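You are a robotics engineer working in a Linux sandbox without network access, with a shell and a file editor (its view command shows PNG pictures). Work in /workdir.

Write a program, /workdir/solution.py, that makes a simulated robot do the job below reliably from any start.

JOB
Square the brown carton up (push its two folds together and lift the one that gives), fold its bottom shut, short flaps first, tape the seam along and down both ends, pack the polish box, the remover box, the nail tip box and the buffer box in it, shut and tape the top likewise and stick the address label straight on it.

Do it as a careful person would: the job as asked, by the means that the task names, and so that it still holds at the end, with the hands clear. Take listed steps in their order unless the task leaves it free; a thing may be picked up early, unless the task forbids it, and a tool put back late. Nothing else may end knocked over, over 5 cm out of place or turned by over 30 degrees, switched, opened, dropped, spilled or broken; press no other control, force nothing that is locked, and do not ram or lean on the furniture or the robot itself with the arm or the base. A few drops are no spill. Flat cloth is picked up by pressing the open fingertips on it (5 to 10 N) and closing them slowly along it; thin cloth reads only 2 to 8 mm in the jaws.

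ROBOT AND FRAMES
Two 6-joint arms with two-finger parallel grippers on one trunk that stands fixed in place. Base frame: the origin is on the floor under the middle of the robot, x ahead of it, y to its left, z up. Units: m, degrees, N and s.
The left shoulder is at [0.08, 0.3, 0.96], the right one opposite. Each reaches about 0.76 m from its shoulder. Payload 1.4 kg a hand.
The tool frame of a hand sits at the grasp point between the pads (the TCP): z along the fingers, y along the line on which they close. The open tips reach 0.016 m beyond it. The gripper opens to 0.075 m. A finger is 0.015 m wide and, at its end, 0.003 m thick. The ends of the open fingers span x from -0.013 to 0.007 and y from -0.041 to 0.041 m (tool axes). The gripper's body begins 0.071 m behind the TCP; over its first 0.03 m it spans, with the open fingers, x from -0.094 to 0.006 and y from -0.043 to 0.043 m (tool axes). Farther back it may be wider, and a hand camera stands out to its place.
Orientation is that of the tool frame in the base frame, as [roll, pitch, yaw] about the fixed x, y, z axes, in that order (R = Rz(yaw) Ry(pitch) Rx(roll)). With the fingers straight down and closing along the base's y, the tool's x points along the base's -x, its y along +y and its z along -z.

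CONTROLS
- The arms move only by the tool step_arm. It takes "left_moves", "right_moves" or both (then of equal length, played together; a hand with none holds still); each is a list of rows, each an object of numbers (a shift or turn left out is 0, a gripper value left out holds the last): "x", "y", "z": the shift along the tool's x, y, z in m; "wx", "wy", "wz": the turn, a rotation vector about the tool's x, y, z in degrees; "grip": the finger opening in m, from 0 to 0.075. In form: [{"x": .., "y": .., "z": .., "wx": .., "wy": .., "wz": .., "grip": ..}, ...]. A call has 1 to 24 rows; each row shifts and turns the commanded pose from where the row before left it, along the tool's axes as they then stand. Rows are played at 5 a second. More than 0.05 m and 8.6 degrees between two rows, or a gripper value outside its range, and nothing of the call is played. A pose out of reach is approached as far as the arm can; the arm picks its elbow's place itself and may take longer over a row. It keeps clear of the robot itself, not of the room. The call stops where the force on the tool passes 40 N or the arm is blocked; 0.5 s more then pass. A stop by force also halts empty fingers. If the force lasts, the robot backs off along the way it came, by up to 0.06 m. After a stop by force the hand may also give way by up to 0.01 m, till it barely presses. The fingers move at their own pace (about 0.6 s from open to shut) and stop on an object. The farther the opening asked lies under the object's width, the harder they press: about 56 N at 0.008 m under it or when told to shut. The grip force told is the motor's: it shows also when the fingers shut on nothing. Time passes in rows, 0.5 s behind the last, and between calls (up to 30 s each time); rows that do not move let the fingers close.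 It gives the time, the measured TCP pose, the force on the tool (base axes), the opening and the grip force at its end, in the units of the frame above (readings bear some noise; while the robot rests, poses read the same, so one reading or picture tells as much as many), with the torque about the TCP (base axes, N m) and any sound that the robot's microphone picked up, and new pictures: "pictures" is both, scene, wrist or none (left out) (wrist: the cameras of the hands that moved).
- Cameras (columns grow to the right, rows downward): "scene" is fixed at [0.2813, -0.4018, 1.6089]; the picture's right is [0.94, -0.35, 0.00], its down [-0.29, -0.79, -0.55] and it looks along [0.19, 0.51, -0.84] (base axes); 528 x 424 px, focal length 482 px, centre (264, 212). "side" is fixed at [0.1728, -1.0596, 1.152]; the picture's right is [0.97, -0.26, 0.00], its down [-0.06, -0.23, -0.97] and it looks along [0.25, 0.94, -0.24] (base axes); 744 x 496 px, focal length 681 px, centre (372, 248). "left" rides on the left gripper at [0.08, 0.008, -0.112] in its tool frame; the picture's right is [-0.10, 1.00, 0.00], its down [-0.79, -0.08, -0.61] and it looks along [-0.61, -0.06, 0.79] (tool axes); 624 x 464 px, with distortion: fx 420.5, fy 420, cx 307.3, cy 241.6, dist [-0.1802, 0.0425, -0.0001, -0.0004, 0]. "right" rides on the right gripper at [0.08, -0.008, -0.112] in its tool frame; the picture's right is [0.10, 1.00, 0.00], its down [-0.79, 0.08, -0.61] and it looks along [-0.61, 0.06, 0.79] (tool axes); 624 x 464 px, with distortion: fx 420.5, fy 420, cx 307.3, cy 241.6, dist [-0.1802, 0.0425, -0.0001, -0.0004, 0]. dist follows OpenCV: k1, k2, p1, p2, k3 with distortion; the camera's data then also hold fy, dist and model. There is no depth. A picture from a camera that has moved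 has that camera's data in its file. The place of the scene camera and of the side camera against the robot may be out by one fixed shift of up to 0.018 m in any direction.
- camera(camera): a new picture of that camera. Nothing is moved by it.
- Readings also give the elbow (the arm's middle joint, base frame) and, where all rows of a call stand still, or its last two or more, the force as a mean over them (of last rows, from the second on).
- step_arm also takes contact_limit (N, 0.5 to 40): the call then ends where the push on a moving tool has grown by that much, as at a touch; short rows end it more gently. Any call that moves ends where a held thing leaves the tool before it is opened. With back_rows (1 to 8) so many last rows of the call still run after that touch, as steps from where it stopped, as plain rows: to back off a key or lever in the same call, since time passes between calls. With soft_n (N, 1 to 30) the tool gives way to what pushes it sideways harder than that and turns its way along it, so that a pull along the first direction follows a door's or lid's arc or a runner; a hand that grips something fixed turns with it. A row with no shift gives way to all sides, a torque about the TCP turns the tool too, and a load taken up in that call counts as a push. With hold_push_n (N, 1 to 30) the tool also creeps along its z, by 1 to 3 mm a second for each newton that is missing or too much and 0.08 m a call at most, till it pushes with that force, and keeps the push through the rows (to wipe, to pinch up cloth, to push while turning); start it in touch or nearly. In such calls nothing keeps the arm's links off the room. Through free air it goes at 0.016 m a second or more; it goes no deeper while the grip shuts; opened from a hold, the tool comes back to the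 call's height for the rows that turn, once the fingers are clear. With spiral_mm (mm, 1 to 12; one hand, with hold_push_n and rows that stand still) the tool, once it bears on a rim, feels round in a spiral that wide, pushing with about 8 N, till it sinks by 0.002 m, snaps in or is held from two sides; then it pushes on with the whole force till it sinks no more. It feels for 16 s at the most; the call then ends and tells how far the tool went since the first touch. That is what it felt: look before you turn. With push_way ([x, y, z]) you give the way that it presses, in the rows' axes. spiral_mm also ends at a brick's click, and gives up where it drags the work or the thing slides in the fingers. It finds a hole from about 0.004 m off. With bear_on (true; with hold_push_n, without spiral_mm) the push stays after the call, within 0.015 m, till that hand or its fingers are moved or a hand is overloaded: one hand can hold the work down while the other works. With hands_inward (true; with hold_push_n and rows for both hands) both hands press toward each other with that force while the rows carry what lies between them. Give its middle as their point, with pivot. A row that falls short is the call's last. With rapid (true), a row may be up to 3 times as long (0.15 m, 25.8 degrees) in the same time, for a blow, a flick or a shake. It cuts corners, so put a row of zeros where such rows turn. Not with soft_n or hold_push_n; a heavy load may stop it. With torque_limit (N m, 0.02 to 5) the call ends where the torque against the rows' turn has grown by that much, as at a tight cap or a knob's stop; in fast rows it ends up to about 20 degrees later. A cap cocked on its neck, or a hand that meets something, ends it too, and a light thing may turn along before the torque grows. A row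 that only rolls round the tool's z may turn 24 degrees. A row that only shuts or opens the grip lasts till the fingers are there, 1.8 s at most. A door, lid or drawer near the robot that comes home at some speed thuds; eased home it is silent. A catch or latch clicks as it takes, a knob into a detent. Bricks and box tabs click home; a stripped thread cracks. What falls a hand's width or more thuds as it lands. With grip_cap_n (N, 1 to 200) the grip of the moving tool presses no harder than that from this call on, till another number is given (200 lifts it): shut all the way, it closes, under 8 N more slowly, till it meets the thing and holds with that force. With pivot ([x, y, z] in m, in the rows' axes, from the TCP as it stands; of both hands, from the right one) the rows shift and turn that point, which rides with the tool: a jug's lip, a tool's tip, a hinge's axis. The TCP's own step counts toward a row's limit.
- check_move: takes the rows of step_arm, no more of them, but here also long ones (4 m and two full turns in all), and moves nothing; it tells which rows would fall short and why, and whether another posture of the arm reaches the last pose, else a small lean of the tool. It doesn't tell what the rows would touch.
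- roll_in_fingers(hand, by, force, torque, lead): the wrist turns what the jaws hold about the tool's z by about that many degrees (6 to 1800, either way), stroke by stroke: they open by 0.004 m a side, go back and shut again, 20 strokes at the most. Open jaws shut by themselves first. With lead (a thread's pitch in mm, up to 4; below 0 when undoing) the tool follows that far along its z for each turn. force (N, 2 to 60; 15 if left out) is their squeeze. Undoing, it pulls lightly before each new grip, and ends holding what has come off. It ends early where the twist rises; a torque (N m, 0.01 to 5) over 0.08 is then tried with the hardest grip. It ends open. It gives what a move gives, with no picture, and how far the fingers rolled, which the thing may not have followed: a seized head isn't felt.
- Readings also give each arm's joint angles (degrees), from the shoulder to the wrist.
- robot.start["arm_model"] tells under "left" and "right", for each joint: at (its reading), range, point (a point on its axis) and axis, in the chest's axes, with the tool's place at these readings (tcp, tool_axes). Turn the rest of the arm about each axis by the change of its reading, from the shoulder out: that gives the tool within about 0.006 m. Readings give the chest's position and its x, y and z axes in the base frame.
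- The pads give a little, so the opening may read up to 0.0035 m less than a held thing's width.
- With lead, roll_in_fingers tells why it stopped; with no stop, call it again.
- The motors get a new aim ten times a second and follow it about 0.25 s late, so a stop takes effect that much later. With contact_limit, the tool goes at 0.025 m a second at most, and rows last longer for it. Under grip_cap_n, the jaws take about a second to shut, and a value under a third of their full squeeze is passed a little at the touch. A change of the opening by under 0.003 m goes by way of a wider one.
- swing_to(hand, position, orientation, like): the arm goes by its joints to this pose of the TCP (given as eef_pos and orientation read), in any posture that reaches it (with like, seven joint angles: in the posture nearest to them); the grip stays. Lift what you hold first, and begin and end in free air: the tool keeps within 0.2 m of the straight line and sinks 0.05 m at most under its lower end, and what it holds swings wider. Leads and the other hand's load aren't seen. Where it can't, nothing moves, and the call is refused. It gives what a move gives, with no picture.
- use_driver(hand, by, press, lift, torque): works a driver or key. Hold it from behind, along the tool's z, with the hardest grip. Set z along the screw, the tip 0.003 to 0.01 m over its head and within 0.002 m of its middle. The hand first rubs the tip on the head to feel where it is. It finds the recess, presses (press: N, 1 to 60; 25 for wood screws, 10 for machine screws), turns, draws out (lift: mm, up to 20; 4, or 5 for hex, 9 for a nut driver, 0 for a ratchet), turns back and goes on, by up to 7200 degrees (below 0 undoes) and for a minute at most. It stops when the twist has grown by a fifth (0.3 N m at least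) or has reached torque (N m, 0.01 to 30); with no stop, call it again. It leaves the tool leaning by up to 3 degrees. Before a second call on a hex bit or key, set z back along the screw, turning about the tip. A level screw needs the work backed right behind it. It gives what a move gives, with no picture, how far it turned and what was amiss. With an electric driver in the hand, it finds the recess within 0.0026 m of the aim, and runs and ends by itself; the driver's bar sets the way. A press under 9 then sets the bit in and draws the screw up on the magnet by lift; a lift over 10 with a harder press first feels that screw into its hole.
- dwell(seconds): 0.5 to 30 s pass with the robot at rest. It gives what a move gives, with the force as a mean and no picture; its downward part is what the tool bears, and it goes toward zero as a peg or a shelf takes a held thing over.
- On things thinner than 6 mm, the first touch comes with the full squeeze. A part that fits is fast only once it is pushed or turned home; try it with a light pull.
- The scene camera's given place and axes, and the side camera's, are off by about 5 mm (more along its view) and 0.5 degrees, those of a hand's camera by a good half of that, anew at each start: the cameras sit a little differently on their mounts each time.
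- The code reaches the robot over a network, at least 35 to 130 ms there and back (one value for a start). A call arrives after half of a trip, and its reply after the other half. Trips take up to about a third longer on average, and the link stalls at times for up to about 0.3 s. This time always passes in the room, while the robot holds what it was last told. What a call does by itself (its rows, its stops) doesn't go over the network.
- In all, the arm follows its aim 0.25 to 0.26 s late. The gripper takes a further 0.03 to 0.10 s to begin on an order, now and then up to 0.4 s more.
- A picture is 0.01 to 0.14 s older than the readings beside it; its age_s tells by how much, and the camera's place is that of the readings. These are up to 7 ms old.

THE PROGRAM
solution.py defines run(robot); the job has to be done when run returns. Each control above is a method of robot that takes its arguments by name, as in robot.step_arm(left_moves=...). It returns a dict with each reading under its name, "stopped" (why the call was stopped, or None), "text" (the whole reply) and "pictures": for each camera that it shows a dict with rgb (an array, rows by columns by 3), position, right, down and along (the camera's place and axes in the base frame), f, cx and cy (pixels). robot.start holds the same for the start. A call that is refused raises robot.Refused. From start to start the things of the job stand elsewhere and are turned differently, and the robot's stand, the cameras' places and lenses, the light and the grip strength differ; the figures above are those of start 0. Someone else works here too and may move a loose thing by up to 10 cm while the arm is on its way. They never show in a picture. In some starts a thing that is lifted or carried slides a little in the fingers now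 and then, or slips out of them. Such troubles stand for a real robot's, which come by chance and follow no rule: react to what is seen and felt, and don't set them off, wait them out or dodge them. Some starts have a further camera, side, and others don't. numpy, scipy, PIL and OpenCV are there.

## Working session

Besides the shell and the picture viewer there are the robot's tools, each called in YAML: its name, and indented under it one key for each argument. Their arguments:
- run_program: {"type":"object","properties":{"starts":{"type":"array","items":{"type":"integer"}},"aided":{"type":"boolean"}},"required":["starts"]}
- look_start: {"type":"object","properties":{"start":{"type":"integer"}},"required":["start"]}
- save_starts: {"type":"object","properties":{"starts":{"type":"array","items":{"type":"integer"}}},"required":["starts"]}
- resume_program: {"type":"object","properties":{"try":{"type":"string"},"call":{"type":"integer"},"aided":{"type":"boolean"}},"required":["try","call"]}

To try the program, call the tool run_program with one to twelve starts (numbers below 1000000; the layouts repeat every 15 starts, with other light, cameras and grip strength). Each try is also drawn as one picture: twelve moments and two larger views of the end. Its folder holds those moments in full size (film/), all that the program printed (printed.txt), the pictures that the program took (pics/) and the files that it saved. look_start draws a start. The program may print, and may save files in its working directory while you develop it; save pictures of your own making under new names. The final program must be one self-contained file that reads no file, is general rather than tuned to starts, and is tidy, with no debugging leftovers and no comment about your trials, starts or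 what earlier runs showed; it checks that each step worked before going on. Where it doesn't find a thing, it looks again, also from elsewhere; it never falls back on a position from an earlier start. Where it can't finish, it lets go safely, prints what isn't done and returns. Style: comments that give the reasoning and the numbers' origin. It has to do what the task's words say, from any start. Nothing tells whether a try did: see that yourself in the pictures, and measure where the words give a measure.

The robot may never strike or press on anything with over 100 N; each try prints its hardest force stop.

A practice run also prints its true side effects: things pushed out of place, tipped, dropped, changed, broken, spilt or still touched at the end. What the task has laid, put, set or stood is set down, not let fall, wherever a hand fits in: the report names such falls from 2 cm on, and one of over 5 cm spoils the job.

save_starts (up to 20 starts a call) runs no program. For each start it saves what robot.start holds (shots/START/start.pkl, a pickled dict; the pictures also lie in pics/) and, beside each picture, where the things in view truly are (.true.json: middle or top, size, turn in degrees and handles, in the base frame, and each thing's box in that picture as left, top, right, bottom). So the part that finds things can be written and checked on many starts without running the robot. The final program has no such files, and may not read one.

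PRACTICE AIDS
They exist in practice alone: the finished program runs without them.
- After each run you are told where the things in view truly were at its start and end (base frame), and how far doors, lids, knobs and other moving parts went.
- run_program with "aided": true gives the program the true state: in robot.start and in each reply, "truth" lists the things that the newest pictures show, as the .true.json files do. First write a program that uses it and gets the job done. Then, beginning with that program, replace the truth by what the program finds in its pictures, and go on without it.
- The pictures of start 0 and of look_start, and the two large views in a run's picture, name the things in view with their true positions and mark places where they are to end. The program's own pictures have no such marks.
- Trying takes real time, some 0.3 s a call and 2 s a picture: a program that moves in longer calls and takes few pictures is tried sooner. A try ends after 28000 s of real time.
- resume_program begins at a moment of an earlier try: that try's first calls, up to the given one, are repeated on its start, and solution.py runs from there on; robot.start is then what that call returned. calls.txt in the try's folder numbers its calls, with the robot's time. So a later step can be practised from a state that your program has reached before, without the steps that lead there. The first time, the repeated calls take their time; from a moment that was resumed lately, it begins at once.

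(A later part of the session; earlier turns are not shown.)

```bash
cd /workdir; cat src/d_bench.py src/e_square.py
```

```text
# ---------------------------------------------------------------------------------------------
# The bench: where everything is, and how the hands get about among it.
# ---------------------------------------------------------------------------------------------

def lack(value, wanted):
    """The cost of a margin that is less than wanted."""
    return 3 * max(0.0, 1 - value / wanted) ** 2


def leaning(lean, dip):
    """Tool axes with the fingers' flat sides facing left and right, the wrist leant to the left."""
    return turn(X, -lean) @ hand_axes(0, dip)


def both(value):
    return dict.fromkeys(SIDE, value)


def wall_on_top(carton, views):
    """Whether the carton's top shows the pale colour of card in full light, not the rich one of its shaded inside."""
    corners = np.vstack(carton.parts())
    middle = vec(*(corners.min(axis=0) + corners.max(axis=0))[:2] / 2, corners[:, 2].max())
    grid = middle + [[(x, y, 0) for x in np.linspace(-0.05, 0.05, 15)] for y in np.linspace(-0.06, 0.06, 15)]
    seen = np.concatenate([view.sample(view.saturation, grid)[view.sample(view.clear, grid) > 0.9] for view in views])
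    return np.sum(np.abs(seen - 0.42) < 0.12) > 0.68 * len(seen)


class Bench:
    def __init__(self, robot):
        self.arms = Arms(robot)
        self.eyes = Eyes(robot, self.arms)
        self.things = {"stand": STAND}  # cuboids to keep clear of, by name
        self.places = {}  # poses of the gun, the label and the boxes
        self.taken_from = {}  # by hand: its pose when it took the box or the label that it holds
        self.hold = None  # the right hand's pose in the gun's frame
        self.carton = None
        self.edge = None  # x of the table's front edge

    # ----- planning

    def blocks(self, *but):
        return Blocks([part for name, parts in self.things.items() if name not in but for part in parts])

    def shape(self, hand, q, opening):
        """Balls round the fingers with what they hold, and round the rest of the arm."""
        T = chain(hand, q)[0]
        *fingers, body = hand_parts(T, opening)
        if hand in self.arms.load:
            fingers.append(apply(T, self.arms.load[hand][0]))
        return balls_of(np.vstack(fingers)), np.vstack([balls_of(body), arm_balls(hand, q)])

    def strain(self, stances, blocks, carton=None, opening=0.0):
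        """How near the worst stance comes to joint limits and collisions; fingers may touch the carton."""
        costs = []
        for stance in stances:
            cost, shapes = 0.0, []
            for hand, T in stance.items():
                q = joints_for(hand, T)
                fingers, arm = self.shape(hand, np.clip(q, LOWEST, HIGHEST), opening)
                shapes.append(np.vstack([fingers, arm]))
                # A wrist at its stop only tilts the hand a little, so it is allowed more.
                cost += sum(lack(room, 14) for room in np.minimum(q - LOWEST, HIGHEST - q) + (0, 0, 6, 4, 7, 4))
                cost += lack(blocks.gap(fingers), 0.01) + lack(blocks.gap(arm), 0.02)
                cost += lack((arm[:, 2] - arm[:, 3]).min() - TABLE, 0.02)
                cost += lack(carton.gap(arm), 0.012) if carton else 0.0
            costs.append(cost + (lack(apart(*shapes), 0.04) if len(shapes) == 2 else 0.0))
        return max(costs)

    def choose(self, stances, *ranges, opening=0.0):
        """The parameters, within ranges of (preferred, low, high), that make stances(...) easiest."""
        blocks, carton = self.blocks(), Blocks(self.carton.parts())
        how = search(lambda *how: self.strain(stances(*how), blocks, carton, opening), *ranges)
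        if self.strain(stances(*how), blocks, carton, opening) > 30:
            raise Trouble("the hands can't get at the work")
        return how

    def crowding(self, carton, overhang=0.03):
        """How near the carton comes to other things, and what it stands on to the table's edge."""
        overhang = 0.03 + FLAP if carton.lying else overhang * (min(carton.lower) > 60)  # none on open flaps
        corners = np.array(carton.parts())
        points = np.vstack([corners + share * (corners[:, np.arange(8) ^ 2] - corners) for share in (0, 0.33)])
        points = points.reshape(-1, 3)
        return (lack(self.blocks().gap(balls_of(points)), 0.018)
                + lack(points[:, 0].min() + overhang - self.edge, 0.035))

    def travel(self, goal, grip=None):
        """Take hands through free air; after a stop, once more by a new route and slowly."""
        try:
            self.follow(self.route_to(goal), grip or {}, 0.24)
        except Slip:
            raise
        except Trouble:
            self.follow(self.route_to(goal), grip or {}, 0.08)
        self.arms.settle(goal)

    def follow(self, stances, grip, speed):
        """The fingers open or shut halfway, where they are farthest from everything."""
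        half = len(stances) // 2 * any(abs(self.arms.opening(hand) - opening) > 0.002 for hand, opening in grip.items())
        self.arms.move(*stances[:half], speed=speed)
        self.arms.move(*stances[half:], speed=speed, rest=2, grip=grip)

    def route_to(self, goal):
        """Stances along the shortest clear one of some routes, each of them straight in the joints."""
        arms = self.arms
        blocks = Blocks(sum(self.things.values(), [cuboid(0.15, 2, -2, 2, 0, TABLE)])
                        + (self.carton.parts() if self.carton else []))

        def joints(hand, T, lift):
            return posture(hand, shifted(T, lift * UP))

        def route(rise, drop, by_park=False):
            stops = [[joints(hand, arms.at(hand), 0), joints(hand, arms.at(hand), rise), *[PARKED] * by_park,
                      joints(hand, T, drop), joints(hand, T, 0)] for hand, T in goal.items()]
            stops = np.array(stops).transpose(1, 0, 2)
            return np.vstack([stops[:1]] + [np.linspace(a, b, math.ceil(np.abs(b - a).max() / 6) + 1)[1:]
                                            for a, b in zip(stops, stops[1:])])

        def risk(way):
            gaps = []
            for angles in way:
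                q = {hand: arms.joints(hand) for hand in SIDE} | dict(zip(goal, angles))
                shapes = {hand: np.vstack(self.shape(hand, q[hand], arms.opening(hand))) for hand in SIDE}
                gaps.append([blocks.gap(shapes[hand]) for hand in goal] + [apart(*shapes.values())])
            gaps, steps = np.array(gaps), 0.004 * np.arange(len(way))[:, None]
            # Near its ends a route can be no clearer than they are.
            wanted = np.minimum(0.035, np.minimum(gaps[0] + steps, gaps[-1] + steps[::-1]))
            return np.maximum(wanted - gaps - 0.004, 0).max() + 0.0003 * len(way)

        lifts = (0.0, 0.06, 0.14, 0.24)
        way = min([route(rise, drop) for rise in lifts for drop in lifts] + [route(0.1, 0.1, True)], key=risk)
        return [{hand: chain(hand, q)[0] for hand, q in zip(goal, angles)} for angles in way[1:]]

    def park(self, *hands):
        self.travel({hand: chain(hand, PARKED)[0] for hand in hands})

    def back_off(self):
        """After a mishap: empty hands let go of the card and draw back; a loaded one rises."""
        arms = self.arms
        arms.move({hand: arms.at(hand) for hand in SIDE}, rest=3,
                  grip={hand: min(arms.opening(hand) + 0.012, 0.075) for hand in SIDE
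                        if hand not in arms.load and arms.opening(hand) > 0.0012})
        drawn = {hand: arms.at(hand) @ pose(-0.055 * UP * (hand not in arms.load)) for hand in SIDE}
        arms.move(drawn, {hand: shifted(T, 0.03 * UP) for hand, T in drawn.items()})

    def look_at(self, target, headings, dip=82, away=0.36, gaze=30, opening=0.075):
        """Aim the cameras of the hands named in headings at a point, and take their views.

        gaze is the line of sight's angle to the fingers; beyond 32 degrees they are in its way.
        """
        blocks, stance = self.blocks(), {hand: self.arms.at(hand) for hand in SIDE if hand not in headings}
        carton = Blocks(self.carton.parts())
        for hand, wish in headings.items():
            aside = 0.03 * SIDE[hand] * Y * (len(headings) - 1)  # two hands each keep to their side

            def aimed(heading, pitch, roll, far):
                axes = hand_axes(heading, pitch, roll)
                return {hand: tip_pose(target + aside - far * axes @ (-sin(gaze), 0, cos(gaze)), axes, EYE)}

            def cost(*how):
                sight = balls_of(np.linspace(apply(aimed(*how)[hand], EYE), target, 6)[1:4], 0.03)
                return self.strain([stance | aimed(*how)], blocks, carton, 0.075) + lack(blocks.gap(sight), 0.05)

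            stance |= aimed(*search(cost, (wish, wish - 40, wish + 40), (dip, dip - 40, dip + 30), (0, -30, 30),
                                    (away, away - 0.06, away + 0.1)))
        self.travel({hand: stance[hand] for hand in headings}, dict.fromkeys(headings, opening))
        return self.eyes.views(*headings)

    # ----- finding things

    def find_flat_carton(self):
        """Roughly, anywhere on the table: by the fixed cameras, else by the hands' from two places."""
        for swing in (None, 25, 50):
            if swing:
                self.travel({hand: chain(hand, PARKED + vec(swing, 0, 0, 0, 0, 0))[0] for hand in SIDE})
            views = self.eyes.views(*(SIDE if swing else self.eyes.fixed))
            spot = locate(views, "card", (HEIGHT + 2 * FLAP, LENGTH + WIDTH), (0.4, 0, TABLE), 0.4,
                          range(-60, 61, 4))
            if spot is not None:
                self.carton = Carton(*spot[:2, 3], yaw_of(spot), 2, lying=True)
                return self.fit_carton(views)
        raise Trouble("the flat carton was not found")

    def find_wall(self, views):
        """The wall at the table's left end, by the line of shadow along its foot."""
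        ys, depth = np.arange(0.4, 0.62, 0.004), 0.0
        grid = [[(x, y, TABLE) for x in np.arange(0.25, 0.85, 0.005)] for y in ys]
        for view in views:
            plain = view.clear * (view.value > 0.3) * (view.saturation < 0.2)
            bright = np.where(view.sample(plain, grid) > 0.99, view.sample(view.value, grid), np.nan)
            depth += np.nansum(np.clip(bright[:-8] + bright[8:] - 2 * bright[4:-4], -0.1, 0.1), axis=1)
        self.things["wall"] = [cuboid(-1, 2, ys[4 + depth.argmax()], 2, 0, 2)]

    def fit_carton(self, views, corner=0, flaps=0, shift=0.03):
        """Bring self.carton up to date; the arguments tell how unsure its shape is. Gives the match."""
        old = self.carton
        legs = 5 * (not old.lying and min(old.lower) < 60)  # it sways when it stands on open flaps
        fit = Fit(views, "card", lambda values: Carton(*values, lying=old.lying).parts(), old.values,
                  [shift, shift, 300 * shift, corner, *np.broadcast_to(flaps, 4), legs, 0, legs, 0])
        if fit.match > 0.6:
            self.carton = Carton(*fit.values, lying=old.lying)
        return fit.match

    def carton_views(self):
        yaw = yaw_of(self.carton.spot)
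        middle = np.vstack(self.carton.parts()).mean(axis=0)
        views = self.look_at(middle, {hand: yaw - 55 * s for hand, s in SIDE.items() if hand not in self.arms.load}, away=0.4)
        return views + self.eyes.views("scene")

    def see_carton(self, views=None, or_else=(), **unsure):
        """Fit the carton in the given views or in new ones; if it isn't where it was, seek it.

        or_else lists other states that it may be in.
        """
        if views and self.fit_carton(views, **unsure) > 0.8:
            return
        states = [self.carton, *or_else]
        for attempt in range(4):
            views, found = self.carton_views(), []
            for state in states:
                size = np.ptp(apply(inv(state.spot), np.vstack(state.parts())), axis=0)[:2]
                spot = locate(views, "card", size, state.frame[:3, 3], 0.3,
                              yaw_of(state.spot) + np.arange(-45, 46, 5)) if attempt == 1 else None
                self.carton = state if spot is None else state.at(spot)
                found.append((self.fit_carton(views, **unsure), self.carton))
            # Lying and standing, it has nearly the same outline.
            match, self.carton = max(found, key=lambda fit: fit[0] + 0.3 * (fit[1].lying == wall_on_top(fit[1], views)))
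            if match > 0.8 - 0.03 * attempt and attempt != 1:
                return
            if attempt:
                states = [state.at(self.carton.spot) for state in states]
        raise Trouble("the carton does not look as it should")

    def sighting(self, view, spread):
        """The flat carton's pose in a camera's frame, and the Fit that gave it."""
        spot, parts = self.carton.spot, self.carton.at(level(0, 0, 0)).parts()
        view.clear *= cv2.erode(np.uint8(view.value > 0.42), np.ones((5, 5)))  # its dark cut edges can't be told from shade

        def placed(x):
            return spot @ pose(x[:3], spin(x[3:]))

        fit = Fit([view], "card", lambda x: [apply(placed(x), part - TABLE * UP) for part in parts], np.zeros(6), spread)
        return inv(view.T) @ placed(fit.values), fit

    def calibrate(self):
        """Find the joints' offsets and the cameras' mounts that make all views of the flat carton agree."""
        arms, eyes, shots, tips = self.arms, self.eyes, [], {}
        middle = self.carton.spot[:3, 3]
        for hand, s in SIDE.items():
            views = []
            for heading, dip in ((70, 100), (45, 62), (0, 105), (-10, 58), (-50, 68), (-70, 100)):
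                views += self.look_at(middle, {hand: bearing(hand, middle) + s * heading}, dip, opening=0.0)
                shots.append((hand, arms.joints(hand), views[-1]))
            tips[hand] = fingertip_in(views, apply(arms.at(hand), APEX))
            self.park(hand)
        # How far the joints (degrees) and a camera's mount (m, degrees) are commonly off.
        usual = vec(0.4, 0.4, 0.5, 2.5, 1.6, 2.6, 0.003, 0.003, 0.003, 0.3, 0.3, 0.3)

        def corrected(x):
            return {hand: (error[:6], eyes.mount[hand] @ pose(error[6:9], spin(error[9:])))
                    for hand, error in zip(SIDE, x[3:].reshape(2, -1) * usual)}

        def camera(hand, q, better):
            offset, mount = better[hand]
            return shifted(chain(hand, q + offset)[0] @ mount, misplacement(hand, offset))

        def misfit(x, sights):
            spot, better, terms = level(*x[:3]), corrected(x), []
            for hand, q, seen, weight in sights:
                found = camera(hand, q, better) @ seen
                terms.append(weight @ [*apply(inv(spot), found[:3, 3]), *twist(spot, found)])
            for hand, (_, mount) in better.items():  # the fingertip is seen to within 0.003 radians
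                apex = apply(inv(mount), APEX)
                terms.append((apex[:2] / apex[2] - tips[hand]) / 0.003)
            return np.concatenate([x[3:]] + [term / (1 + term @ term / 12) ** 0.35 for term in terms])  # strays count less
< truncated lines 277-469 >
...ax(0.0, abs(along) - END)) + ahead * np.cross(outward, X)
    axes = np.column_stack([(0, sin(tilt), -cos(tilt)), (0, cos(tilt), sin(tilt)), X])
    T = rim @ tip_pose(place + (ROLLER_RADIUS + off) * outward, axes, ROLLER) @ hold
    return {"right": pushing("right", T, -force * rim[:3, :3] @ outward, apply(inv(hold), ROLLER))}


def gun_hold(angle):
    """The hand's pose in the gun's frame, with the fingers at an angle to its handle."""
    return pose(GRASP, hand_axes(0, angle))


def label_hold(heading, dip, roll):
    """The hand's pose in the label's frame, with one finger above its free end and one below."""
    return tip_pose((-0.029 - 0.007 * abs(sin(heading)), -0.012 * sin(heading), 0), hand_axes(heading, dip, roll))


def drawing_off(label, hand, heading, roll, dip):
    """A hand before the label on its feeder, at it, and with it drawn off."""
    return [{hand: label @ pose(shift) @ label_hold(heading, dip, roll)}
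            for shift in (-0.03 * turn(UP, heading) @ X - 0.01 * X, (0, 0, 0), (-0.04, 0, 0.03))]


def offering(carton, hand, heading, roll, yaw, off=0.0):
    """The label's place on the carton, at a yaw to it, and the hand with the label's far edge down on it.

    The place is so near an edge that the thick part of the lower finger stays beside the carton.
    """
    x, y, _ = (BROAD - 0.014, END - 0.019, 0) - np.abs(turn(UP, yaw) @ LABEL[0])
    place = carton.rim @ level(math.copysign(x, -0.85 - cos(yaw + heading)), -y * sin(yaw + heading), yaw, CARD)
    tilt = turn(turn(UP, heading) @ Y, 7 + 4 * abs(sin(heading)))
    held = pose((0, 0, off - (LABEL @ tilt.T)[:, 2].min()), tilt)
    return place, {hand: place @ held @ label_hold(heading, 0, roll)}


def dabbing(hand, place, x, y, heading, dip, force=0.0, off=0.0):
    """A hand's fingers on a point of the label that lies at a place; the heading counts toward the other arm."""
    T = tip_pose(apply(place, (x, y, off)), hand_axes(-SIDE[hand] * heading, dip), APEX)
    return {hand: pushing(hand, T, -force * UP, APEX)}


def pin_point(heading):
    """Where to pin down a label that the other hand holds with that heading: beyond its middle."""
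    return 0.028 * cos(heading) + 0.004, 0.016 * sin(heading)


def on_ends(spot, how, force=0.0, out=0.0, up=0.0):
    """Shut fingers on the middles of the shut carton's end walls; how is both hands' leans, then their dips."""
    return {hand: pushing(hand, spot @ tip_pose((0, s * (END + 0.003 + out), 0.06 + up), leaning(s * lean, dip), APEX),
                          -s * force * spot[:3, 1], APEX) for (hand, s), lean, dip in zip(SIDE.items(), how[:2], how[2:])}


def box_hold(name, behind, dip):
    """A hand's pose in a box's frame, with the fingertips 0.015 down its sides."""
    return tip_pose((-behind, 0, BOXES[name][1][2] / 2 - 0.015), hand_axes(0, dip))


def way_in(carton, name):
    """A box's poses from over the flaps down to its place.

    The gripper only fits into the carton crosswise, off the ends, and so near the near wall that its
    camera stays outside. So the boxes make two stacks, the two tall ones below.
    """
    heights, index = [size[2] for _, size in BOXES.values()], list(BOXES).index(name)
    z = 2 * CARD + 0.001 + heights[index] / 2 + (heights[3 - index] if index > 1 else 0)
    y = 0.037 if index in (0, 3) else -0.037
    over = CARD + HEIGHT + FLAP + heights[index] / 2
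    return [carton.spot @ pose(place, turn(Y, tilt)) for place, tilt in (
        ((0, y, over + 0.022), -12), ((0, y, over - 0.01), -6), ((-0.014, y, over - 0.045), 0), ((-0.014, y, z), 0))]


class Job(Bench):

    def approach(self, plan, grip=None):
        """Travel to the stance that plan() gives first; plan anew if the carton was moved meanwhile."""
        for _ in range(4):
            stance, *chosen = plan()
            self.travel(stance, grip)
            before = self.carton
            match = self.fit_carton(self.eyes.views("scene", *(hand for hand in stance if hand not in self.arms.load)))
            close, self.carton = self.carton, before  # it was seen better from farther off
            if match > 0.7 and distance(before.spot, close.spot) < 0.007:
                return chosen
            self.see_carton()
            for hand in SIDE.keys() - stance.keys():
                self.park(hand)
            if distance(before.spot, self.carton.spot) < 0.004:
                self.travel(stance)
                return chosen
        raise Trouble("the carton does not keep still")

    # ----- squaring up

    def square_up(self):
        """Push the folds together while the right one, which gives, is lifted; then set the creases."""
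        arms = self.arms
        for attempt, higher in enumerate((0, 0.001, -0.001, 0.002, 0, 0.003, -0.002)):
            try:
                for _ in range(3):
                    if not self.make_room():
                        break
                self.open_folds(higher, min(6 + 1.5 * attempt, 9))
            except Trouble:
                arms.move({hand: shifted(arms.at(hand), 0.005 * s * Y + 0.05 * UP) for hand, s in SIDE.items()})
            self.see_carton(corner=30)
            if self.carton.corner > 55:
                return
        raise Trouble("the carton does not stay open")

    def lowest_wall(self):
        corner = self.carton.corner if self.carton.corner > 5 else 2.0  # flat, its layers gape by 2 degrees
        return self.carton.spot @ pose((0, WIDTH / 2 * cos(corner), 0)), corner

    def opened_spot(self):
        """Where to slide the carton as it rises: there it can be bent on, and then be turned over."""
        blocks, (x, y, yaw) = self.blocks(), self.work_spot()

        def cost(*place):
            wall = level(*place)
            return self.crowding(lying(wall, 135)) + self.crowding(lying(wall, 70)) + self.strain(
                [on_folds(wall, 95, (0, 14, 14, 70, 70)), clamping(lying(wall, 90), wall, 0, (-50, 36, 36, 1))], blocks)

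        return level(*search(cost, (x + 0.02, x - 0.08, x + 0.08), (y - 0.05, y - 0.18, y + 0.03), (yaw, yaw - 15, yaw + 15)))

    def plan_opening(self, freedom):
        """Where within so many m to begin opening the carton, where to end, how to hold it, and the cost."""
        (start, _), blocks, end = self.lowest_wall(), self.blocks(), self.opened_spot()
        crowded = self.crowding(lying(start, 2))

        def cost(x, y, yaw, *how):
            wall = start @ level(x, y, yaw, 0)
            stances = [on_folds(wall, 2, how, out=0.008), on_folds(end, 95, how)]
            return (self.strain(stances, blocks) + lack(min(apply(T, APEX)[0] for T in stances[0].values()) - self.edge, 0.03)
                    + max(0.0, self.crowding(lying(wall, 2)) - crowded))

        best = search(cost, *[(0, -k * freedom, k * freedom) for k in (1, 0.5, 200)],
                      (0, -0.03, 0.03), (14, 11, 15), (14, 11, 15), (84, 58, 88), (84, 58, 88))
        return start @ level(*best[:3], 0), end, best[3:], cost(*best)

    def make_room(self):
        """Where things are in the way of opening it, slide the flat carton aside between upright fingers.

        Tells whether it did.
        """
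        goal, _, _, cost = self.plan_opening(0.1)
        if self.carton.corner > 5 or self.plan_opening(0.0)[-1] < cost + 0.5:
            return False

        def plan():
            start, blocks = self.lowest_wall()[0], self.blocks("gun board", "green board")
            how = search(lambda *how: self.strain([on_folds(wall, 2, how, out=0.007) for wall in (start, goal)], blocks),
                         (0, -0.035, 0.035), (0, -14, 5), (0, -14, 5), (84, 55, 88), (84, 55, 88))
            return on_folds(start, 2, how, out=0.008, up=(0.09, 0.09)), start, how

        start, how = self.approach(plan, both(0.0))
        low = (-0.002, -0.005)
        self.arms.move(on_folds(start, 2, how, out=0.008, up=(0.015, 0.01)), speed=0.1)
        self.arms.move(on_folds(start, 2, how, out=0.008, up=low), on_folds(start, 2, how, 4, up=low),
                       on_folds(goal, 2, how, 4, up=low), on_folds(goal, 2, how, out=0.006),
                       on_folds(goal, 2, how, out=0.006, up=(0.03, 0.03)), speed=0.04)
        self.carton = lying(goal, 2)
        self.see_carton()
        return True

    def open_folds(self, higher, effort):
        """The flat walls have a lever of only 3 mm, and only if both pushes act between the two layers.

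        So the fingers' heights are measured from where they feel the table.
        """
        arms = self.arms

        def plan():
            wall, end, how, _ = self.plan_opening(0.0)
            return on_folds(wall, self.lowest_wall()[1], how, out=0.008, up=(0.09, 0.09)), wall, end, how

        wall, end, how = self.approach(plan, both(0.0))
        corner, up = self.lowest_wall()[1], vec(0, 0)
        arms.move(on_folds(wall, corner, how, out=0.008, up=(0.015, 0.01)), speed=0.1, rest=1)
        arms.settle(on_folds(wall, corner, how, out=0.008, up=(0.015, 0.01)))
        if corner == 2:
            on_table = 0.0007 - vec(CARD, CARD + WIDTH * sin(2))
            arms.move(on_folds(wall, 2, how, out=0.008, up=on_table - 0.005), speed=0.03, rest=1)
            expected = on_folds(wall, 2, how, out=0.008, up=on_table)
            felt = [(apply(arms.at(hand), APEX) - apply(expected[hand], APEX))[2] for hand in SIDE]
            up = np.clip(felt - (BOARD - TABLE) * (np.array(felt) > 0.003), -0.004, 0.003) + (0, higher)  # or a board

        def too_wide(angle):
            """By how much the fingers are farther apart than the folds would be at that angle."""
            return (np.linalg.norm(apply(arms.at("left"), APEX) - apply(arms.at("right"), APEX))
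                    - math.sqrt(LENGTH ** 2 + WIDTH ** 2 + 2 * LENGTH * WIDTH * cos(max(angle, corner))))

        def rise(*angles):
            """effort is the force that bends the creases with the walls upright; it grows as the lever shrinks."""
            arms.move(*[on_folds(wall, a, how, min(effort / sin(a), 16 + 2 * effort), up=up + (0.008 * ramp(a, 50, 70), 0))
                        for a in np.maximum(angles, corner)], rest=2)
            return too_wide(angles[-1])

        arms.move(*[on_folds(wall, corner, how, out=out, up=up) for out in (0.008, -0.004)],
                  on_folds(wall, corner, how, 7, up=up), speed=0.03, rest=1)
        if too_wide(2) < -0.02 or rise(2, 3, 4, 5, 6, 7, 8) < -0.05:
            raise Trouble("a finger slid over its fold")
        if abs(rise(9, 10, 11, 12, 13.5, 15, 17, 20, 23, 26, 30, 35, 40)) > 0.012:
            arms.move(on_folds(wall, 6, how, 3, up=up))
            raise Trouble("the fold did not give")
        rise(50, 60, 70)
        wall = end
        effort += np.clip(rise(70, 80, 90) / 0.006 + 0.7, 0, 5)  # the two arms give 0.006 m per N
        rise(97)

        # The creases spring back by some 50 degrees, so they are bent on to their stop at 135.
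        # The right finger bears down meanwhile, for the table to hold the carton by friction.
        def over(angle, down, lift=0.0):
            T = on_folds(wall, angle, how, up=up + lift)["right"]
            return {"right": pushing("right", T, wall[:3, :3] @ (0, down / 4, -down))}

        arms.move(over(100, 1.4 * effort), {"left": on_folds(wall, 90, how, out=0.015, up=(0.05, 0))["left"]})
        self.carton = lying(wall, 97)
        self.park("left")
        arms.move(*[over(a, 1.1 * effort) for a in range(107, 136, 7)], over(136, 10), rest=12)
        arms.move(*[over(a, 1) for a in range(135, 89, -9)], over(90, 0, 0.05))
        self.carton = lying(wall, 84)

    # ----- turning over

    def turn_over(self, **unsure):
        """Turn the carton a quarter turn away from the robot, and see that it did turn."""
        for attempt in range(5):
            old = self.carton
            try:
                self.tip_over(9 + 2 * attempt)
            except Trouble:
                self.back_off()
            here = old.at(self.carton.spot)
            self.carton = here.tipped()
            self.see_carton(or_else=[here], **unsure)
            if self.carton.lying != old.lying:
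                return
        raise Trouble("the carton does not turn over")

    def plan_tipping(self, carton):
        """Where to set the carton down after a quarter turn, and how to hold it."""
        blocks, new, (x, y, yaw) = self.blocks(), carton.tipped(), self.work_spot()

        def cost(x, y, yaw, *how):
            spot = level(x, y, yaw)
            later = self.strain([clamping(new, spot, 0, (-45, 35, 35, 0.8))], blocks) if new.lying else 0.0  # it is turned again
            return later + self.crowding(new.at(spot), 0.07) + self.strain(
                [clamping(carton, blend(carton.spot, spot, angle / 90), angle, how, out=out)
                 for angle, out in ((0, 0.025), (0, 0), (50, 0), (90, 0), (90, 0.02))], blocks, None, spread_for(carton))

        best = search(cost, (x + 0.02 * new.lying, x - 0.12, x + 0.08), (y, y - 0.15, y + 0.05), (yaw, yaw - 20, yaw + 20),
                      (-45, -75, -25), (32, 15, 38), (32, 15, 38), (0.5, -1, 1))
        return level(*best[:3]), best[3:]

    def tip_over(self, squeeze):
        """Lift the carton between all four fingertips, which keeps it square, roll it over and set it down."""
        def plan():
            spot, how = self.plan_tipping(self.carton)
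            wide = 0.012 + 0.07 * abs(cos(self.carton.corner))
            return clamping(self.carton, self.carton.spot, 0, how, out=wide + 0.015, up=0.02), spot, how, wide

        spot, how, wide = self.approach(plan, both(spread_for(self.carton)))
        arms, old = self.arms, self.carton
        arms.move(*[clamping(old, old.spot, 0, how, *each) for each in ((0, wide), (0, 0), (squeeze, 0))], speed=0.04, rest=3)
        if abs(np.linalg.norm(apply(arms.at("left"), HEEL) - apply(arms.at("right"), HEEL)) - 2 * END + 0.005) > 0.013:
            raise Trouble("the carton is not between the fingers")
        self.carton = old.tipped().at(spot)
        arms.move(*[clamping(old, blend(old.spot, spot, a / 90), a, how, squeeze, up=0.015) for a in range(0, 91, 5)], speed=0.1)
        arms.move(clamping(old, spot, 90, how, squeeze), speed=0.03, rest=2)
        arms.move(*[clamping(old, spot, 90, how, out=out) for out in (0, 0.02)], speed=0.04)

    def work_spot(self):
        """Where both hands reach the carton best: near the robot's middle, facing between the arms."""
        x, y = search(lambda x, y: self.crowding(Carton(x, y + 0.03, -10, 90)),
                      (max(self.edge + 0.14, 0.36), self.edge + 0.13, self.edge + 0.26), (0.0, -0.3, 0.0))
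        return x, y, sum(atan(y - shoulder[1], x - shoulder[0]) for shoulder in SHOULDER.values()) / 2

    def stand_bottom_up(self):
        self.turn_over(corner=15, flaps=5)

    def stand_upright(self):
        self.turn_over(flaps=5)
        self.turn_over(flaps=8)
```

```bash
cd /workdir; sed -n 275,390p src/d_bench.py; sed -n 1,85p src/e_square.py
```

```text
                terms.append((apex[:2] / apex[2] - tips[hand]) / 0.003)
            return np.concatenate([x[3:]] + [term / (1 + term @ term / 12) ** 0.35 for term in terms])  # strays count less

        x = vec(*self.carton.values[:3], *np.zeros(2 * len(usual)))
        for _ in range(2):  # a sighting leans toward its guess, so they are all made again from better ones
            sights = []
            for hand, q, view in shots:
                view.T = camera(hand, q, corrected(x))
                seen, fit = self.sighting(view, [0.04] * 3 + [6] * 3)
                if fit.match > 0.75:  # beside the fit's own error, play in the joints: 1 mm, 0.2 degrees
                    noise = 0.3 * fit.covariance + np.diag([0.001] * 3 + [0.2] * 3) ** 2
                    sights.append((hand, q, seen, np.linalg.cholesky(np.linalg.inv(noise)).T))
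            x = least_squares(misfit, x, x_scale="jac", args=(sights,)).x
            self.carton = self.carton.at(level(*x[:3]))
        return self.carton.spot, corrected(x)

    def survey(self):
        """Calibrate on the flat carton, again if it was moved meanwhile, and find everything else."""
        self.arms.move(grip=both(0.0), rest=1)
        self.park(*SIDE)
        self.find_wall(self.eyes.views("scene"))
        self.find_flat_carton()
        for _ in range(3):
            before = self.carton.spot
            spot, better = self.calibrate()
            self.find_flat_carton()
            if distance(before, self.carton.spot) < 0.005:
                break
        self.carton = self.carton.at(spot)
        for hand, (offset, mount) in better.items():
            self.arms.correct(hand, offset)
            self.eyes.mount[hand] = mount
        views = self.eyes.views(*self.eyes.fixed)
        for camera, view in zip(self.eyes.fixed, views):
            seen, fit = self.sighting(view, [0.015] * 3 + [0.5, 0.5, 1])
            if fit.match > 0.6:
                view.T = self.eyes.mount[camera] = spot @ inv(seen)
        # The boxes are for the left hand and the gun for the right: seek each on that side.
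        self.find_board(views, spot[:3, 3] + 0.37 * Y)
        self.find_gun(spot[:3, 3] + (-0.05, -0.3, 0), 0.3)
        # The gun's board lies 0.03 from the table's edge; the leaflet stands 0.38 or more behind
        # that edge, 0.27 high and leaning back.
        self.edge = self.things["gun board"][0][:, 0].mean() - 0.2
        foot = pose((self.edge + 0.385, spot[1, 3], TABLE), turn(Y, 15))
        self.things["leaflet"] = [apply(foot, cuboid(0, 0.1, -0.28, 0.22, -0.05, 0.28))]

    def seek(self, hand, colour, parts, near, reach, views=(), match=0.6):
        """The level pose of a thing whose first part is a cuboid round its origin, at the height of near.

        It is sought in the given views, then in that hand's from one place after another.
        """
        size = np.ptp(parts[0], axis=0)[:2]
        for heading, aside in ((None, 0), (0, 0), (-45, 0), (45, 0), (20, 0.15), (-20, -0.15), (10, 0)):
            if heading is not None:
                views = self.look_at(near + aside * Y, {hand: bearing(hand, near) + heading}, 100, 0.4, 22)
            spot = locate(views, colour, size, near, reach, range(-90, 90, 5)) if views else None
            if spot is not None:
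                spot, quality = max((self.refine(views, colour, parts, spot @ level(0, 0, end, 0))
                                     for end in (0, 180)[:len(parts)]), key=lambda found: found[1])
                if quality > match:
                    return spot
                near = spot[:3, 3]
        raise Trouble(f"nothing {colour} of the right size was found")

    @staticmethod
    def refine(views, colour, parts, spot):
        """The level pose near spot at which the parts best cover a colour, and how well all of them show."""
        def placed(x):
            return level(*x, spot[2, 3])

        fit = Fit(views, colour, lambda x: [apply(placed(x), part) for part in parts],
                  [*spot[:2, 3], yaw_of(spot)], (0.02, 0.02, 15))
        spot = placed(fit.values)
        seen = min(max(view.sample(view.clear, apply(spot, part)[None]).mean() for view in views) for part in parts)
        return spot, fit.match * min(1.0, 0.1 + 1.5 * seen)

    def find_board(self, views, near):
        """The green board, and on it the four boxes and the label's feeder."""
        board, views = self.seek("left", "green", [GREEN_BOARD], near, 0.3, views[:1], 0), []
        for heading in (-35, 35):
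            views += self.look_at(board[:3, 3], {"left": heading}, 105, 0.44, 26)
            board = self.seek("left", "green", [GREEN_BOARD], board[:3, 3], 0.15, views, 0)
        self.find_wall(views + self.eyes.views("scene"))
        for name in BOXES:
            self.find_box(name, board[:3, 3], 0.3, views)
        if np.median([apply(inv(board), self.places[name][:3, 3])[0] for name in BOXES]) > 0:
            board = board @ level(0, 0, 180, 0)  # the feeder is on the half without the boxes
        self.things["green board"] = [apply(board, GREEN_BOARD)]
        self.find_label(board @ pose(LABEL_ON_BOARD), views)

    def find_box(self, name, near, reach, views=(), hand="left"):
        colour, (_, _, height) = BOXES[name]
        board = Blocks(self.things.get("green board", [cuboid(-2, 2, -2, 2, 0, 1)]))
        floor = BOARD if board.gap(balls_of([(*near[:2], TABLE)])) < 0 else TABLE
        self.places[name] = self.seek(hand, colour, [box_shape(name)], vec(*near[:2], floor + height / 2), reach, views)
        self.things[name] = [apply(self.places[name], box_shape(name))]

    def find_label(self, spot, views):
        """Seek the label round a pose, which stands if it isn't seen; tells whether it was."""
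        for view in views:  # only the board and the dark feeder set it off; the table is white too
            view.clear *= view.patch(view.colour("green")[0] + (view.value < 0.25))
        rough = locate(views, "white", np.ptp(LABEL, axis=0)[:2], spot[:3, 3], 0.12, yaw_of(spot) + np.arange(-40, 41, 5))
        found, match = self.refine(views, "white", [LABEL], spot if rough is None else rough)
        self.places["label"] = found if match > 0.6 else spot
        self.things["feeder"] = [apply(self.places["label"], FEEDER)]
        return match > 0.6

    def find_gun(self, near, reach, views=()):
        """By its red parts: the handle and the hub of the roll."""
        gun = self.places["gun"] = self.seek("right", "red", [HANDLE, HUB], vec(*near[:2], BOARD + GUN_HALF), reach, views)
        self.things.setdefault("gun board", [apply(gun, GUN_BOARD)])
        self.things["gun"] = [apply(gun, part) for part in (
            HANDLE, cuboid(0.09, 0.194, -0.023, 0.081, -GUN_HALF, GUN_HALF),
            cuboid(0.19, 0.25, -0.045, 0.03, -GUN_HALF, GUN_HALF))]


# ---------------------------------------------------------------------------------------------
# The job.
# ---------------------------------------------------------------------------------------------

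# The tape's line from left to right: the left wall, the two halves of the seam and the right wall.
# Each stretch is rolled toward the carton's edge, where it does no harm if the roller slips over.
STRETCHES = ((END + 0.05, END + 0.005), (-0.005, END - 0.002), (-0.003, 0.003 - END), (-END - 0.054, -END - 0.007))
# The gun's (preferred, least, most) tilt at their ends: beyond these it touches the carton or the left hand.
TILTS = (((8, -10, 14), (14, -10, 20)), ((30, 10, 55), (35, 10, 55)),
         ((45, 38, 60), (45, 38, 60)), ((56, 48, 70), (56, 48, 70)))
LONG_FLAP = {"left": FAR, "right": NEAR}  # which hand folds which


def lying(wall, angle):
    """The lying carton whose lowest wall has its middle at that pose."""
    return Carton(*apply(wall, (0, -WIDTH / 2 * cos(angle), 0))[:2], yaw_of(wall), angle, lying=True)


def on_folds(wall, angle, how, force=0.0, out=0.0, up=(0.0, 0.0)):
    """Shut fingers with one corner of their tips on the lying carton's folds, between its two layers.

    how is their place along the folds, then both hands' outward leans, then their dips.
    """
    along, leans, dips = how[0], how[1:3], how[3:]
    places = (vec(along, LENGTH / 2 + CARD * sin(angle) + out, CARD),
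              vec(along, -LENGTH / 2 - WIDTH * cos(angle) - out, CARD + WIDTH * sin(angle)))
    ways = (vec(0, -max(cos(angle), 0.4), 0), vec(0, max(cos(angle), 0.4), -sin(angle)))
    stance = {}
    for i, (hand, s) in enumerate(SIDE.items()):
        axes = leaning(s * leans[i], dips[i]) @ turn(UP, -8 * s)
        T = wall @ tip_pose(places[i] + up[i] * UP, axes, APEX - 0.002 * s * Y)
        stance[hand] = pushing(hand, T, force * wall[:3, :3] @ ways[i])
    return stance


def spread_for(carton):
    """The fingers' opening to clamp it with: wide to keep it square, until its shut bottom does that."""
    return 0.075 if carton.values[4:].max() < 60 else 0.03


def clamping(carton, spot, angle, how, force=0.0, out=0.0, up=0.0):
    """Both open hands with their tips on the end walls of a carton that is tipped by an angle over a spot.

    how is the hands' first roll about the line between them, their dips, and how high they hold the lying
    carton as a share of what its walls allow: held high, it keeps their cameras above the things beside it.
    """
    roll, *dips, high = how
    before, after = (state.frame[2, 3] - TABLE for state in (carton, carton.tipped()))
    middle = spot @ pose((before * cos(angle) + after * sin(angle) + up) * UP, turn(Y, angle))
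    half = spread_for(carton) / 2
    across, along = high * (WIDTH / 2 * sin(carton.corner) - 0.018 + half * sin(roll)), 0.036 - half * cos(roll)
    above = vec(-along, 0, across) if carton.lying else vec(-across, 0, along)
    stance = {}
    for (hand, s), dip in zip(SIDE.items(), dips):
        T = middle @ tip_pose(above + s * (END + out) * Y, turn(Y, how[0]) @ hand_axes(-90 * s, dip), HEEL)
        stance[hand] = pushing(hand, T, -s * force * spot[:3, 1], HEEL)
    return stance


def by_short_flaps(carton, dip, up=0.0):
    """Both hands with a short flap between their fingers."""
    return {hand: carton.flap(side) @ tip_pose((CARD / 2, 0, 0.045 + up), hand_axes(-90 * SIDE[hand], dip))
            for hand, side in zip(SIDE, (LEFT, RIGHT))}


def by_long_flap(carton, hand, angle, dip, back=0.0):
    """A hand with the end of its long flap between the fingers, which lie in the flap's plane."""
    T = carton.flap(LONG_FLAP[hand], angle) @ tip_pose((CARD / 2, 0.081, 0.039), hand_axes(-90, dip))
    return {hand: T @ pose(-back * UP)}


def rolling(carton, hold, along, tilt, force=0.0, off=0.0, aside=0.0, ahead=0.0):
    """The right hand with the gun's roller on the tape's line, its handle tilted to the right.

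    along counts from the middle of the seam to the left, and on down the end walls.
    """
    rim, s = carton.rim, math.copysign(1, along)
    outward = turn(X, -s * 90 * ramp(abs(along), END - 0.001, END + 0.001)) @ UP
    place = vec(aside, s * min(abs(along), END), CARD - max(0.0, abs(along) - END)) + ahead * np.cross(outward, X)
    axes = np.column_stack([(0, sin(tilt), -cos(tilt)), (0, cos(tilt), sin(tilt)), X])
    T = rim @ tip_pose(place + (ROLLER_RADIUS + off) * outward, axes, ROLLER) @ hold
    return {"right": pushing("right", T, -force * rim[:3, :3] @ outward, apply(inv(hold), ROLLER))}
```

```bash
cd /workdir; cat src/g_tape.py src/z_run.py
```

```text
    # ----- taping

    def close_in(self, name, plan, find, grip):
        """Travel to the stance that plan() gives first, until the thing is seen from there where expected."""
        for _ in range(5):
            stance, *chosen = plan()
            self.travel(stance, grip)
            before = self.places[name]
            find(before[:3, 3], 0.16, self.eyes.views(*stance))
            if distance(before, self.places[name]) < 0.015:
                return chosen
        raise Trouble(f"the {name} does not keep still")

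    def plan_swing(self, gun, hold):
        """The right hand's way as it lifts the handle round the nose, and turns itself, till it has that hold."""
        blocks, last = self.blocks("gun", "gun board"), HANG - atan(hold[2, 2], hold[0, 2])

        def swinging(tilt, dip):
            T = gun @ pose(NOSE + turn(Y, tilt) @ (hold[:3, 3] - NOSE), hand_axes(0, dip))
            return {"right": pushing("right", T, GUN_WEIGHT * (0.3 + 0.25 * cos(tilt)) * UP)}

        def way(first, count=4):
            return [swinging(*both) for both in np.linspace((0, first), (HANG, last), count)]

        return way(*search(lambda dip: self.strain(way(dip), blocks, Blocks(self.carton.parts()), 0.03), (65, 45, 95)), 16)

    def take_gun(self):
        """The gun lies on its side and the wrist can't turn it upright: it has to swivel between the fingers.

        So the handle is lifted round the nose in a light grip, while the hand comes level.
        """
        arms, hold, force = self.arms, gun_hold(-HANG), 7.0

        def plan():
            return {"right": shifted(self.plan_swing(self.places["gun"], hold)[0]["right"], (-0.03, 0, 0.09))},

        def handle(x):
            return [apply(arms.at("right") @ inv(shifted(gun_hold(x[0]), (x[1], 0, x[2]))), HANDLE)]

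        for _ in range(6):
            last = self.places["gun"]
            self.close_in("gun", plan, self.find_gun, {"right": 0.07})
            if "gun's place" not in self.places or distance(last, self.places["gun"]) > 0.02:
                self.places["gun's place"] = self.places["gun"]  # it goes back to where it was put, by whomever
            way = self.plan_swing(self.places["gun"], hold)
            arms.move({"right": shifted(way[0]["right"], 0.05 * UP)}, {"right": shifted(way[0]["right"], -0.002 * UP)}, rest=1)
            arms.shut("right", force=force)
            del self.things["gun"]
            self.check_gun()
            arms.move(*way, speed=0.07, rest=3)
            arms.shut("right")
            self.check_gun()
            fit = Fit(self.eyes.views("right"), "red", handle, (-HANG, 0, 0), (15, 0.006, 0.004))
            if fit.match > 0.5 and fit.values[0] < 14 - HANG:
                self.bear_gun(hold)
                return arms.move({"right": shifted(arms.at("right"), 0.04 * UP)})
            self.let_gun_down(way)
            force = max(0.75 * force, 3)
        raise Trouble("the gun does not swivel between the fingers")

    def let_gun_down(self, way):
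        """Let the handle down along the way by which it was lifted."""
        self.arms.shut("right", force=13)
        self.arms.move(*way[::-1], {"right": shifted(way[0]["right"], -0.005 * UP)}, speed=0.07, rest=2)
        self.arms.shut("right")
        self.seek_gun()

    def check_gun(self):
        if not self.has_gun():
            raise Trouble("the gun is not between the fingers")

    def has_gun(self):
        return 0.015 < self.arms.opening("right") < 0.028  # its handle is 0.022 thick

    def seek_gun(self):
        """Take the empty hand up from wherever the gun was let go, and see where that lies."""
        arms = self.arms
        arms.load.pop("right", None)
        arms.move({"right": arms.at("right")}, grip={"right": 0.05}, rest=3)
        arms.move({"right": shifted(arms.at("right"), (-0.03, 0, 0.09))}, speed=0.1, rest=2, grip={"right": 0.07})
        self.find_gun(arms.at("right")[:3, 3], 0.35, self.eyes.views("right"))

    def bear_gun(self, hold):
        self.hold = hold
        self.arms.load["right"] = apply(inv(hold), GUN_POINTS), GUN_WEIGHT, apply(inv(hold), GUN_MIDDLE)

    def put_gun_back(self):
        """Stand it on its nose where it lay and let the handle down; if it then lies amiss, set it right."""
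        arms, home = self.arms, self.places["gun's place"]
        if "right" in arms.load:
            load = arms.load.pop("right")
            way = self.plan_swing(home, self.hold)
            arms.load["right"] = load
            self.travel({"right": shifted(way[-1]["right"], 0.04 * UP)})
            self.check_gun()
            arms.move({"right": shifted(way[-1]["right"], -0.005 * UP)}, speed=0.04, rest=2)
            del arms.load["right"]
            arms.move(way[-1], rest=1)
            self.let_gun_down(way)
        for _ in range(2):
            off = inv(home @ pose(GUN_MIDDLE)) @ self.places["gun"] @ pose(GUN_MIDDLE)
            if distance(off, pose()) < 0.03 and abs(yaw_of(off)) < 15:
                return
            start, goal = (self.plan_swing(gun, gun_hold(-HANG))[0]["right"] for gun in (self.places["gun"], home))
            self.travel({"right": shifted(start, 0.06 * UP)}, {"right": 0.07})
            arms.move({"right": shifted(start, -0.002 * UP)}, rest=1)
            arms.shut("right")
            self.check_gun()
            arms.move(*[{"right": shifted(T, lift * UP)} for T, lift in ((start, 0.02), (goal, 0.02), (goal, -0.005))], rest=2)
            self.seek_gun()

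    def despite_slips(self, step, *arguments):
        """Do a step with the gun, and do it anew whenever the gun gets out of the fingers."""
        for _ in range(4):
            try:
                return step(*arguments)
            except Trouble:
                if self.has_gun() or "gun's place" not in self.places:
                    raise
            self.seek_gun()
        raise Trouble("the gun does not stay between the fingers")

    def rolling(self, *where, **how):
        return rolling(self.carton, self.hold, *where, **how)

    def steadying(self, x, y, heading, dip, force=0.0, off=0.0):
        """The left hand's shut fingers on top of the carton."""
        T = self.carton.rim @ tip_pose((x, y, CARD + off), hand_axes(heading, dip), APEX)
        return {"left": pushing("left", T, -force * UP, APEX)}

    def plan_tilts(self):
        """The gun's tilt at both ends of each stretch of tape."""
        blocks, carton = self.blocks(), Blocks(self.carton.parts())

        def tilt_at(along, wish):
            return min(np.linspace(*wish[1:], 9), key=lambda tilt: ((tilt - wish[0]) / 60) ** 2
                       + self.strain([self.rolling(along, tilt, off=off) for off in (0, 0.02)], blocks, carton))

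        return np.array([[tilt_at(*end) for end in zip(*stretch)] for stretch in zip(STRETCHES, TILTS)])

    def measure_hold(self, tilt=45):
        """Show the roller to the left camera, which looks along the seam, to see how the gun lies in the fingers."""
        for cameras in (("left", *self.eyes.fixed), ("left",)):
            self.travel(self.rolling(-0.07, tilt, off=0.012 + 0.01 * len(cameras)))
            self.check_gun()
            hand, hold = self.arms.at("right"), self.hold

            def held(x):
                """The hand sags under the gun, which has also swivelled by an unknown angle."""
                return shifted(hold, x[0] * vec(cos(tilt), -sin(tilt), 0)) @ pose(axes=turn(Y, x[1]))

            views = self.eyes.views(*cameras)
            for view in views:
                view.hide(self.carton.parts(), 0.004)
            fit = Fit(views, "tape", lambda x: [apply(hand @ inv(held(x)), part) for part in (ROLL, LEAD)], (0, 0), (0.004, 6))
            if fit.match > 0.3:
                self.bear_gun(held(fit.values))

    def roll(self, stretch, tilts, attempt):
        """Roll along a stretch until the tape is heard to come off; each further pass lies a little elsewhere."""
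        arms, (start, end), before = self.arms, STRETCHES[stretch], self.arms.rips
        force, wanted = (8, 2) if abs(start) < END else (5.5, 1)  # it sticks from about 4 N
        farther = math.copysign(0.006 * attempt, end - start)

        def at(share, force=0.0, off=0.0, trim=(0.0, 0.0)):
            return self.rolling(start + share * (end - start), np.interp(share, (0, 1), tilts), force, off, *trim)

        def roller(T):
            return apply(inv(self.carton.rim) @ T @ inv(self.hold), ROLLER)

        ahead = (roller(at(1)["right"]) - roller(at(0)["right"])) / (end - start)
        for aside in (0, 0.008, -0.008, 0.017, -0.017):
            aim = trim = vec(aside, farther)
            shares = np.linspace(0, 1, round(abs(end - start) / 0.02) + 1)
            for share, push, off in [(0, 0, 0.012), (0, force / 2, 0)] + [(share, force + attempt, 0) for share in shares]:
                arms.move(at(share, push, off, trim), speed=0.04, rest=1)
                error = roller(at(share, 0, off, aim)["right"]) - roller(arms.at("right"))
                SPY.gun(self, at(share, 0, off, aim))  # DEV
                self.check_gun()
                if np.linalg.norm(error) > 0.028:  # it slipped over an edge
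                    break
                trim = aim + np.clip(trim - aim + 0.6 * vec(error[0], error @ ahead), -0.012, 0.012)
            arms.move(at(share, off=0.004, trim=trim), at(share, off=0.015), rest=1)
            if arms.rips - before >= wanted - attempt:
                return
        if stretch == 2:
            raise Trouble("no tape comes onto the seam")

    def bare_stretches(self):
        """The stretches that are seen to lack tape somewhere. Tape is richer in colour than card, or it shines."""
        yaw = yaw_of(self.carton.spot)
        views = self.look_at(self.carton.rim[:3, 3], {hand: yaw - 75 * s for hand, s in SIDE.items()}, away=0.38)
        self.see_carton(views)
        carton, bare = self.carton, set()
        for view, s, stretches in zip(views, SIDE.values(), ((1, 0), (2, 3))):
            self.fit_carton([view], shift=0.004)  # takes up this view's own error
            for along in (*np.linspace(0, END - 0.007, 16), *(END + np.linspace(0.013, 0.037, 5))):
                y, z = s * min(along, END), CARD - max(0.0, along - END)
                points = apply(self.carton.rim, [[(x, y, z) for x in np.linspace(*band, 16)]
                                                 for band in ((-0.016, 0.016), (-0.06, -0.036), (0.036, 0.06))])
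                if view.sample(view.clear, points).min() > 0.9:
                    rich, bright = (np.median(view.sample(image, points), axis=1) for image in (view.saturation, view.value))
                    contrast = abs(rich[0] - rich[1:].mean()) + max(0.0, bright[0] / bright[1:].max() - 1)
                    if contrast < (0.15 if along < END else 0.08):
                        log("   bare %.3f %s %s" % (s * along, rich, bright))  # DEV
                        bare.add(stretches[int(along > END)])
            self.carton = carton
        return bare

    def steady(self, stances):
        """The left hand moves over to bear on the carton beside the seam, clear of the gun in these stances."""
        arms, blocks, carton = self.arms, self.blocks(), Blocks(self.carton.parts())

        def cost(*how):
            return self.strain([self.steadying(*how) | stance for stance in stances], blocks, carton)

        how = min((search(cost, (x, x - 0.006, x + 0.006), (0.03, -0.06, 0.08), (heading, heading - 35, heading + 35), (25, 12, 45))
                   for x, heading in ((-0.06, -25), (0.06, -130))), key=lambda how: cost(*how))
        arms.move({"left": shifted(arms.at("left"), 0.03 * UP)})
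        self.travel(self.steadying(*how, off=0.025), {"left": 0.0})
        self.fit_carton(self.eyes.views("left", "scene"), shift=0.006)
        arms.move(self.steadying(*how), self.steadying(*how, 17), speed=0.04, rest=1)

    def lay_tape(self, bare, attempt):
        """Two strips that overlap in the middle: the first has to hold the flaps before the left hand can leave them."""
        arms = self.arms
        views = self.look_at(self.carton.frame[:3, 3], {"right": yaw_of(self.carton.spot) + 75}, away=0.38)
        self.fit_carton(views + self.eyes.views("scene"), shift=0.015)
        self.take_gun()
        self.measure_hold()
        tilts = self.plan_tilts()

        def over(*ends, off=0.022):
            return [self.rolling(STRETCHES[stretch][end], tilts[stretch, end], off=off) for stretch, end in ends]

        if 2 in bare:
            self.roll(2, tilts[2], attempt)
        if 3 in bare:
            arms.move(*over((2, 1), (3, 1)))
            self.roll(3, tilts[3], attempt)
        arms.move(*over((2, 1), off=0.03))
        if bare & {0, 1}:
            self.steady(over((1, 0), (1, 1), (0, 0), off=0.0))
            arms.move(*over((1, 0)), speed=0.1)
            if 1 in bare:
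                self.roll(1, tilts[1], attempt)
            if 0 in bare:  # last, since this push may shift the carton
                arms.move(*over((1, 1), (0, 1)))
                self.roll(0, tilts[0], attempt)
            arms.move(*over((1, 1), (1, 0)), *over((2, 1), off=0.04), speed=0.1)

    def tape_seam(self):
        bare = set(range(len(STRETCHES)))
        for attempt in range(4):
            if attempt:
                self.travel(self.steadying(0, 0.055, -90, 45, off=0.025), {"left": 0.052})
                self.arms.move(self.steadying(0, 0.055, -90, 45), self.steadying(0, 0.055, -90, 45, 16))
            self.despite_slips(self.lay_tape, bare, attempt)
            self.arms.move({"left": self.arms.at("left")}, {"left": shifted(self.arms.at("left"), 0.03 * UP)})
            self.despite_slips(self.put_gun_back)
            bare = self.bare_stretches()
            if not bare:
                return
        raise Trouble("the tape has gaps")

    # ----- ending

    def clear_hands(self):
        """Put down whatever is still held, and take both hands away from the work."""
        if "gun's place" in self.places and "gun" not in self.things:
            self.despite_slips(self.put_gun_back)
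        self.lower_loads()
        self.park(*SIDE)

    def lower_loads(self):
        """Set a held box or label down where it was taken from."""
        for hand in list(self.arms.load):
            T = self.taken_from[hand]
            self.travel({hand: shifted(T, 0.05 * UP)})
            self.arms.move({hand: T}, rest=2)
            del self.arms.load[hand]
            self.arms.move(grip={hand: min(self.arms.opening(hand) + 0.015, 0.075)}, rest=3)
            self.arms.move({hand: T @ pose(-0.05 * UP)})


def run(robot):
    job = Job(robot)
    steps = [("find the things", job.survey),
             ("square the carton up", job.square_up),
             ("turn it bottom up", job.stand_bottom_up),
             ("fold the bottom shut", job.shut_flaps),
             ("tape the bottom", job.tape_seam),
             ("turn it upright", job.stand_upright),
             ("pack the four boxes", job.pack),
             ("fold the top shut", job.shut_flaps),
             ("tape the top", job.tape_seam),
             ("stick the label on", job.stick_label)]
    try:
        try:
            while steps:
                steps[0][1]()
                del steps[0]
        except (Trouble, robot.Refused) as trouble:
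            print(f"Stopped, as {trouble}. Not done: {', '.join(what for what, _ in steps)}.")
            job.back_off()
        job.clear_hands()
    except (Trouble, robot.Refused) as trouble:
        print(f"The hands could not be cleared, as {trouble}.")
```

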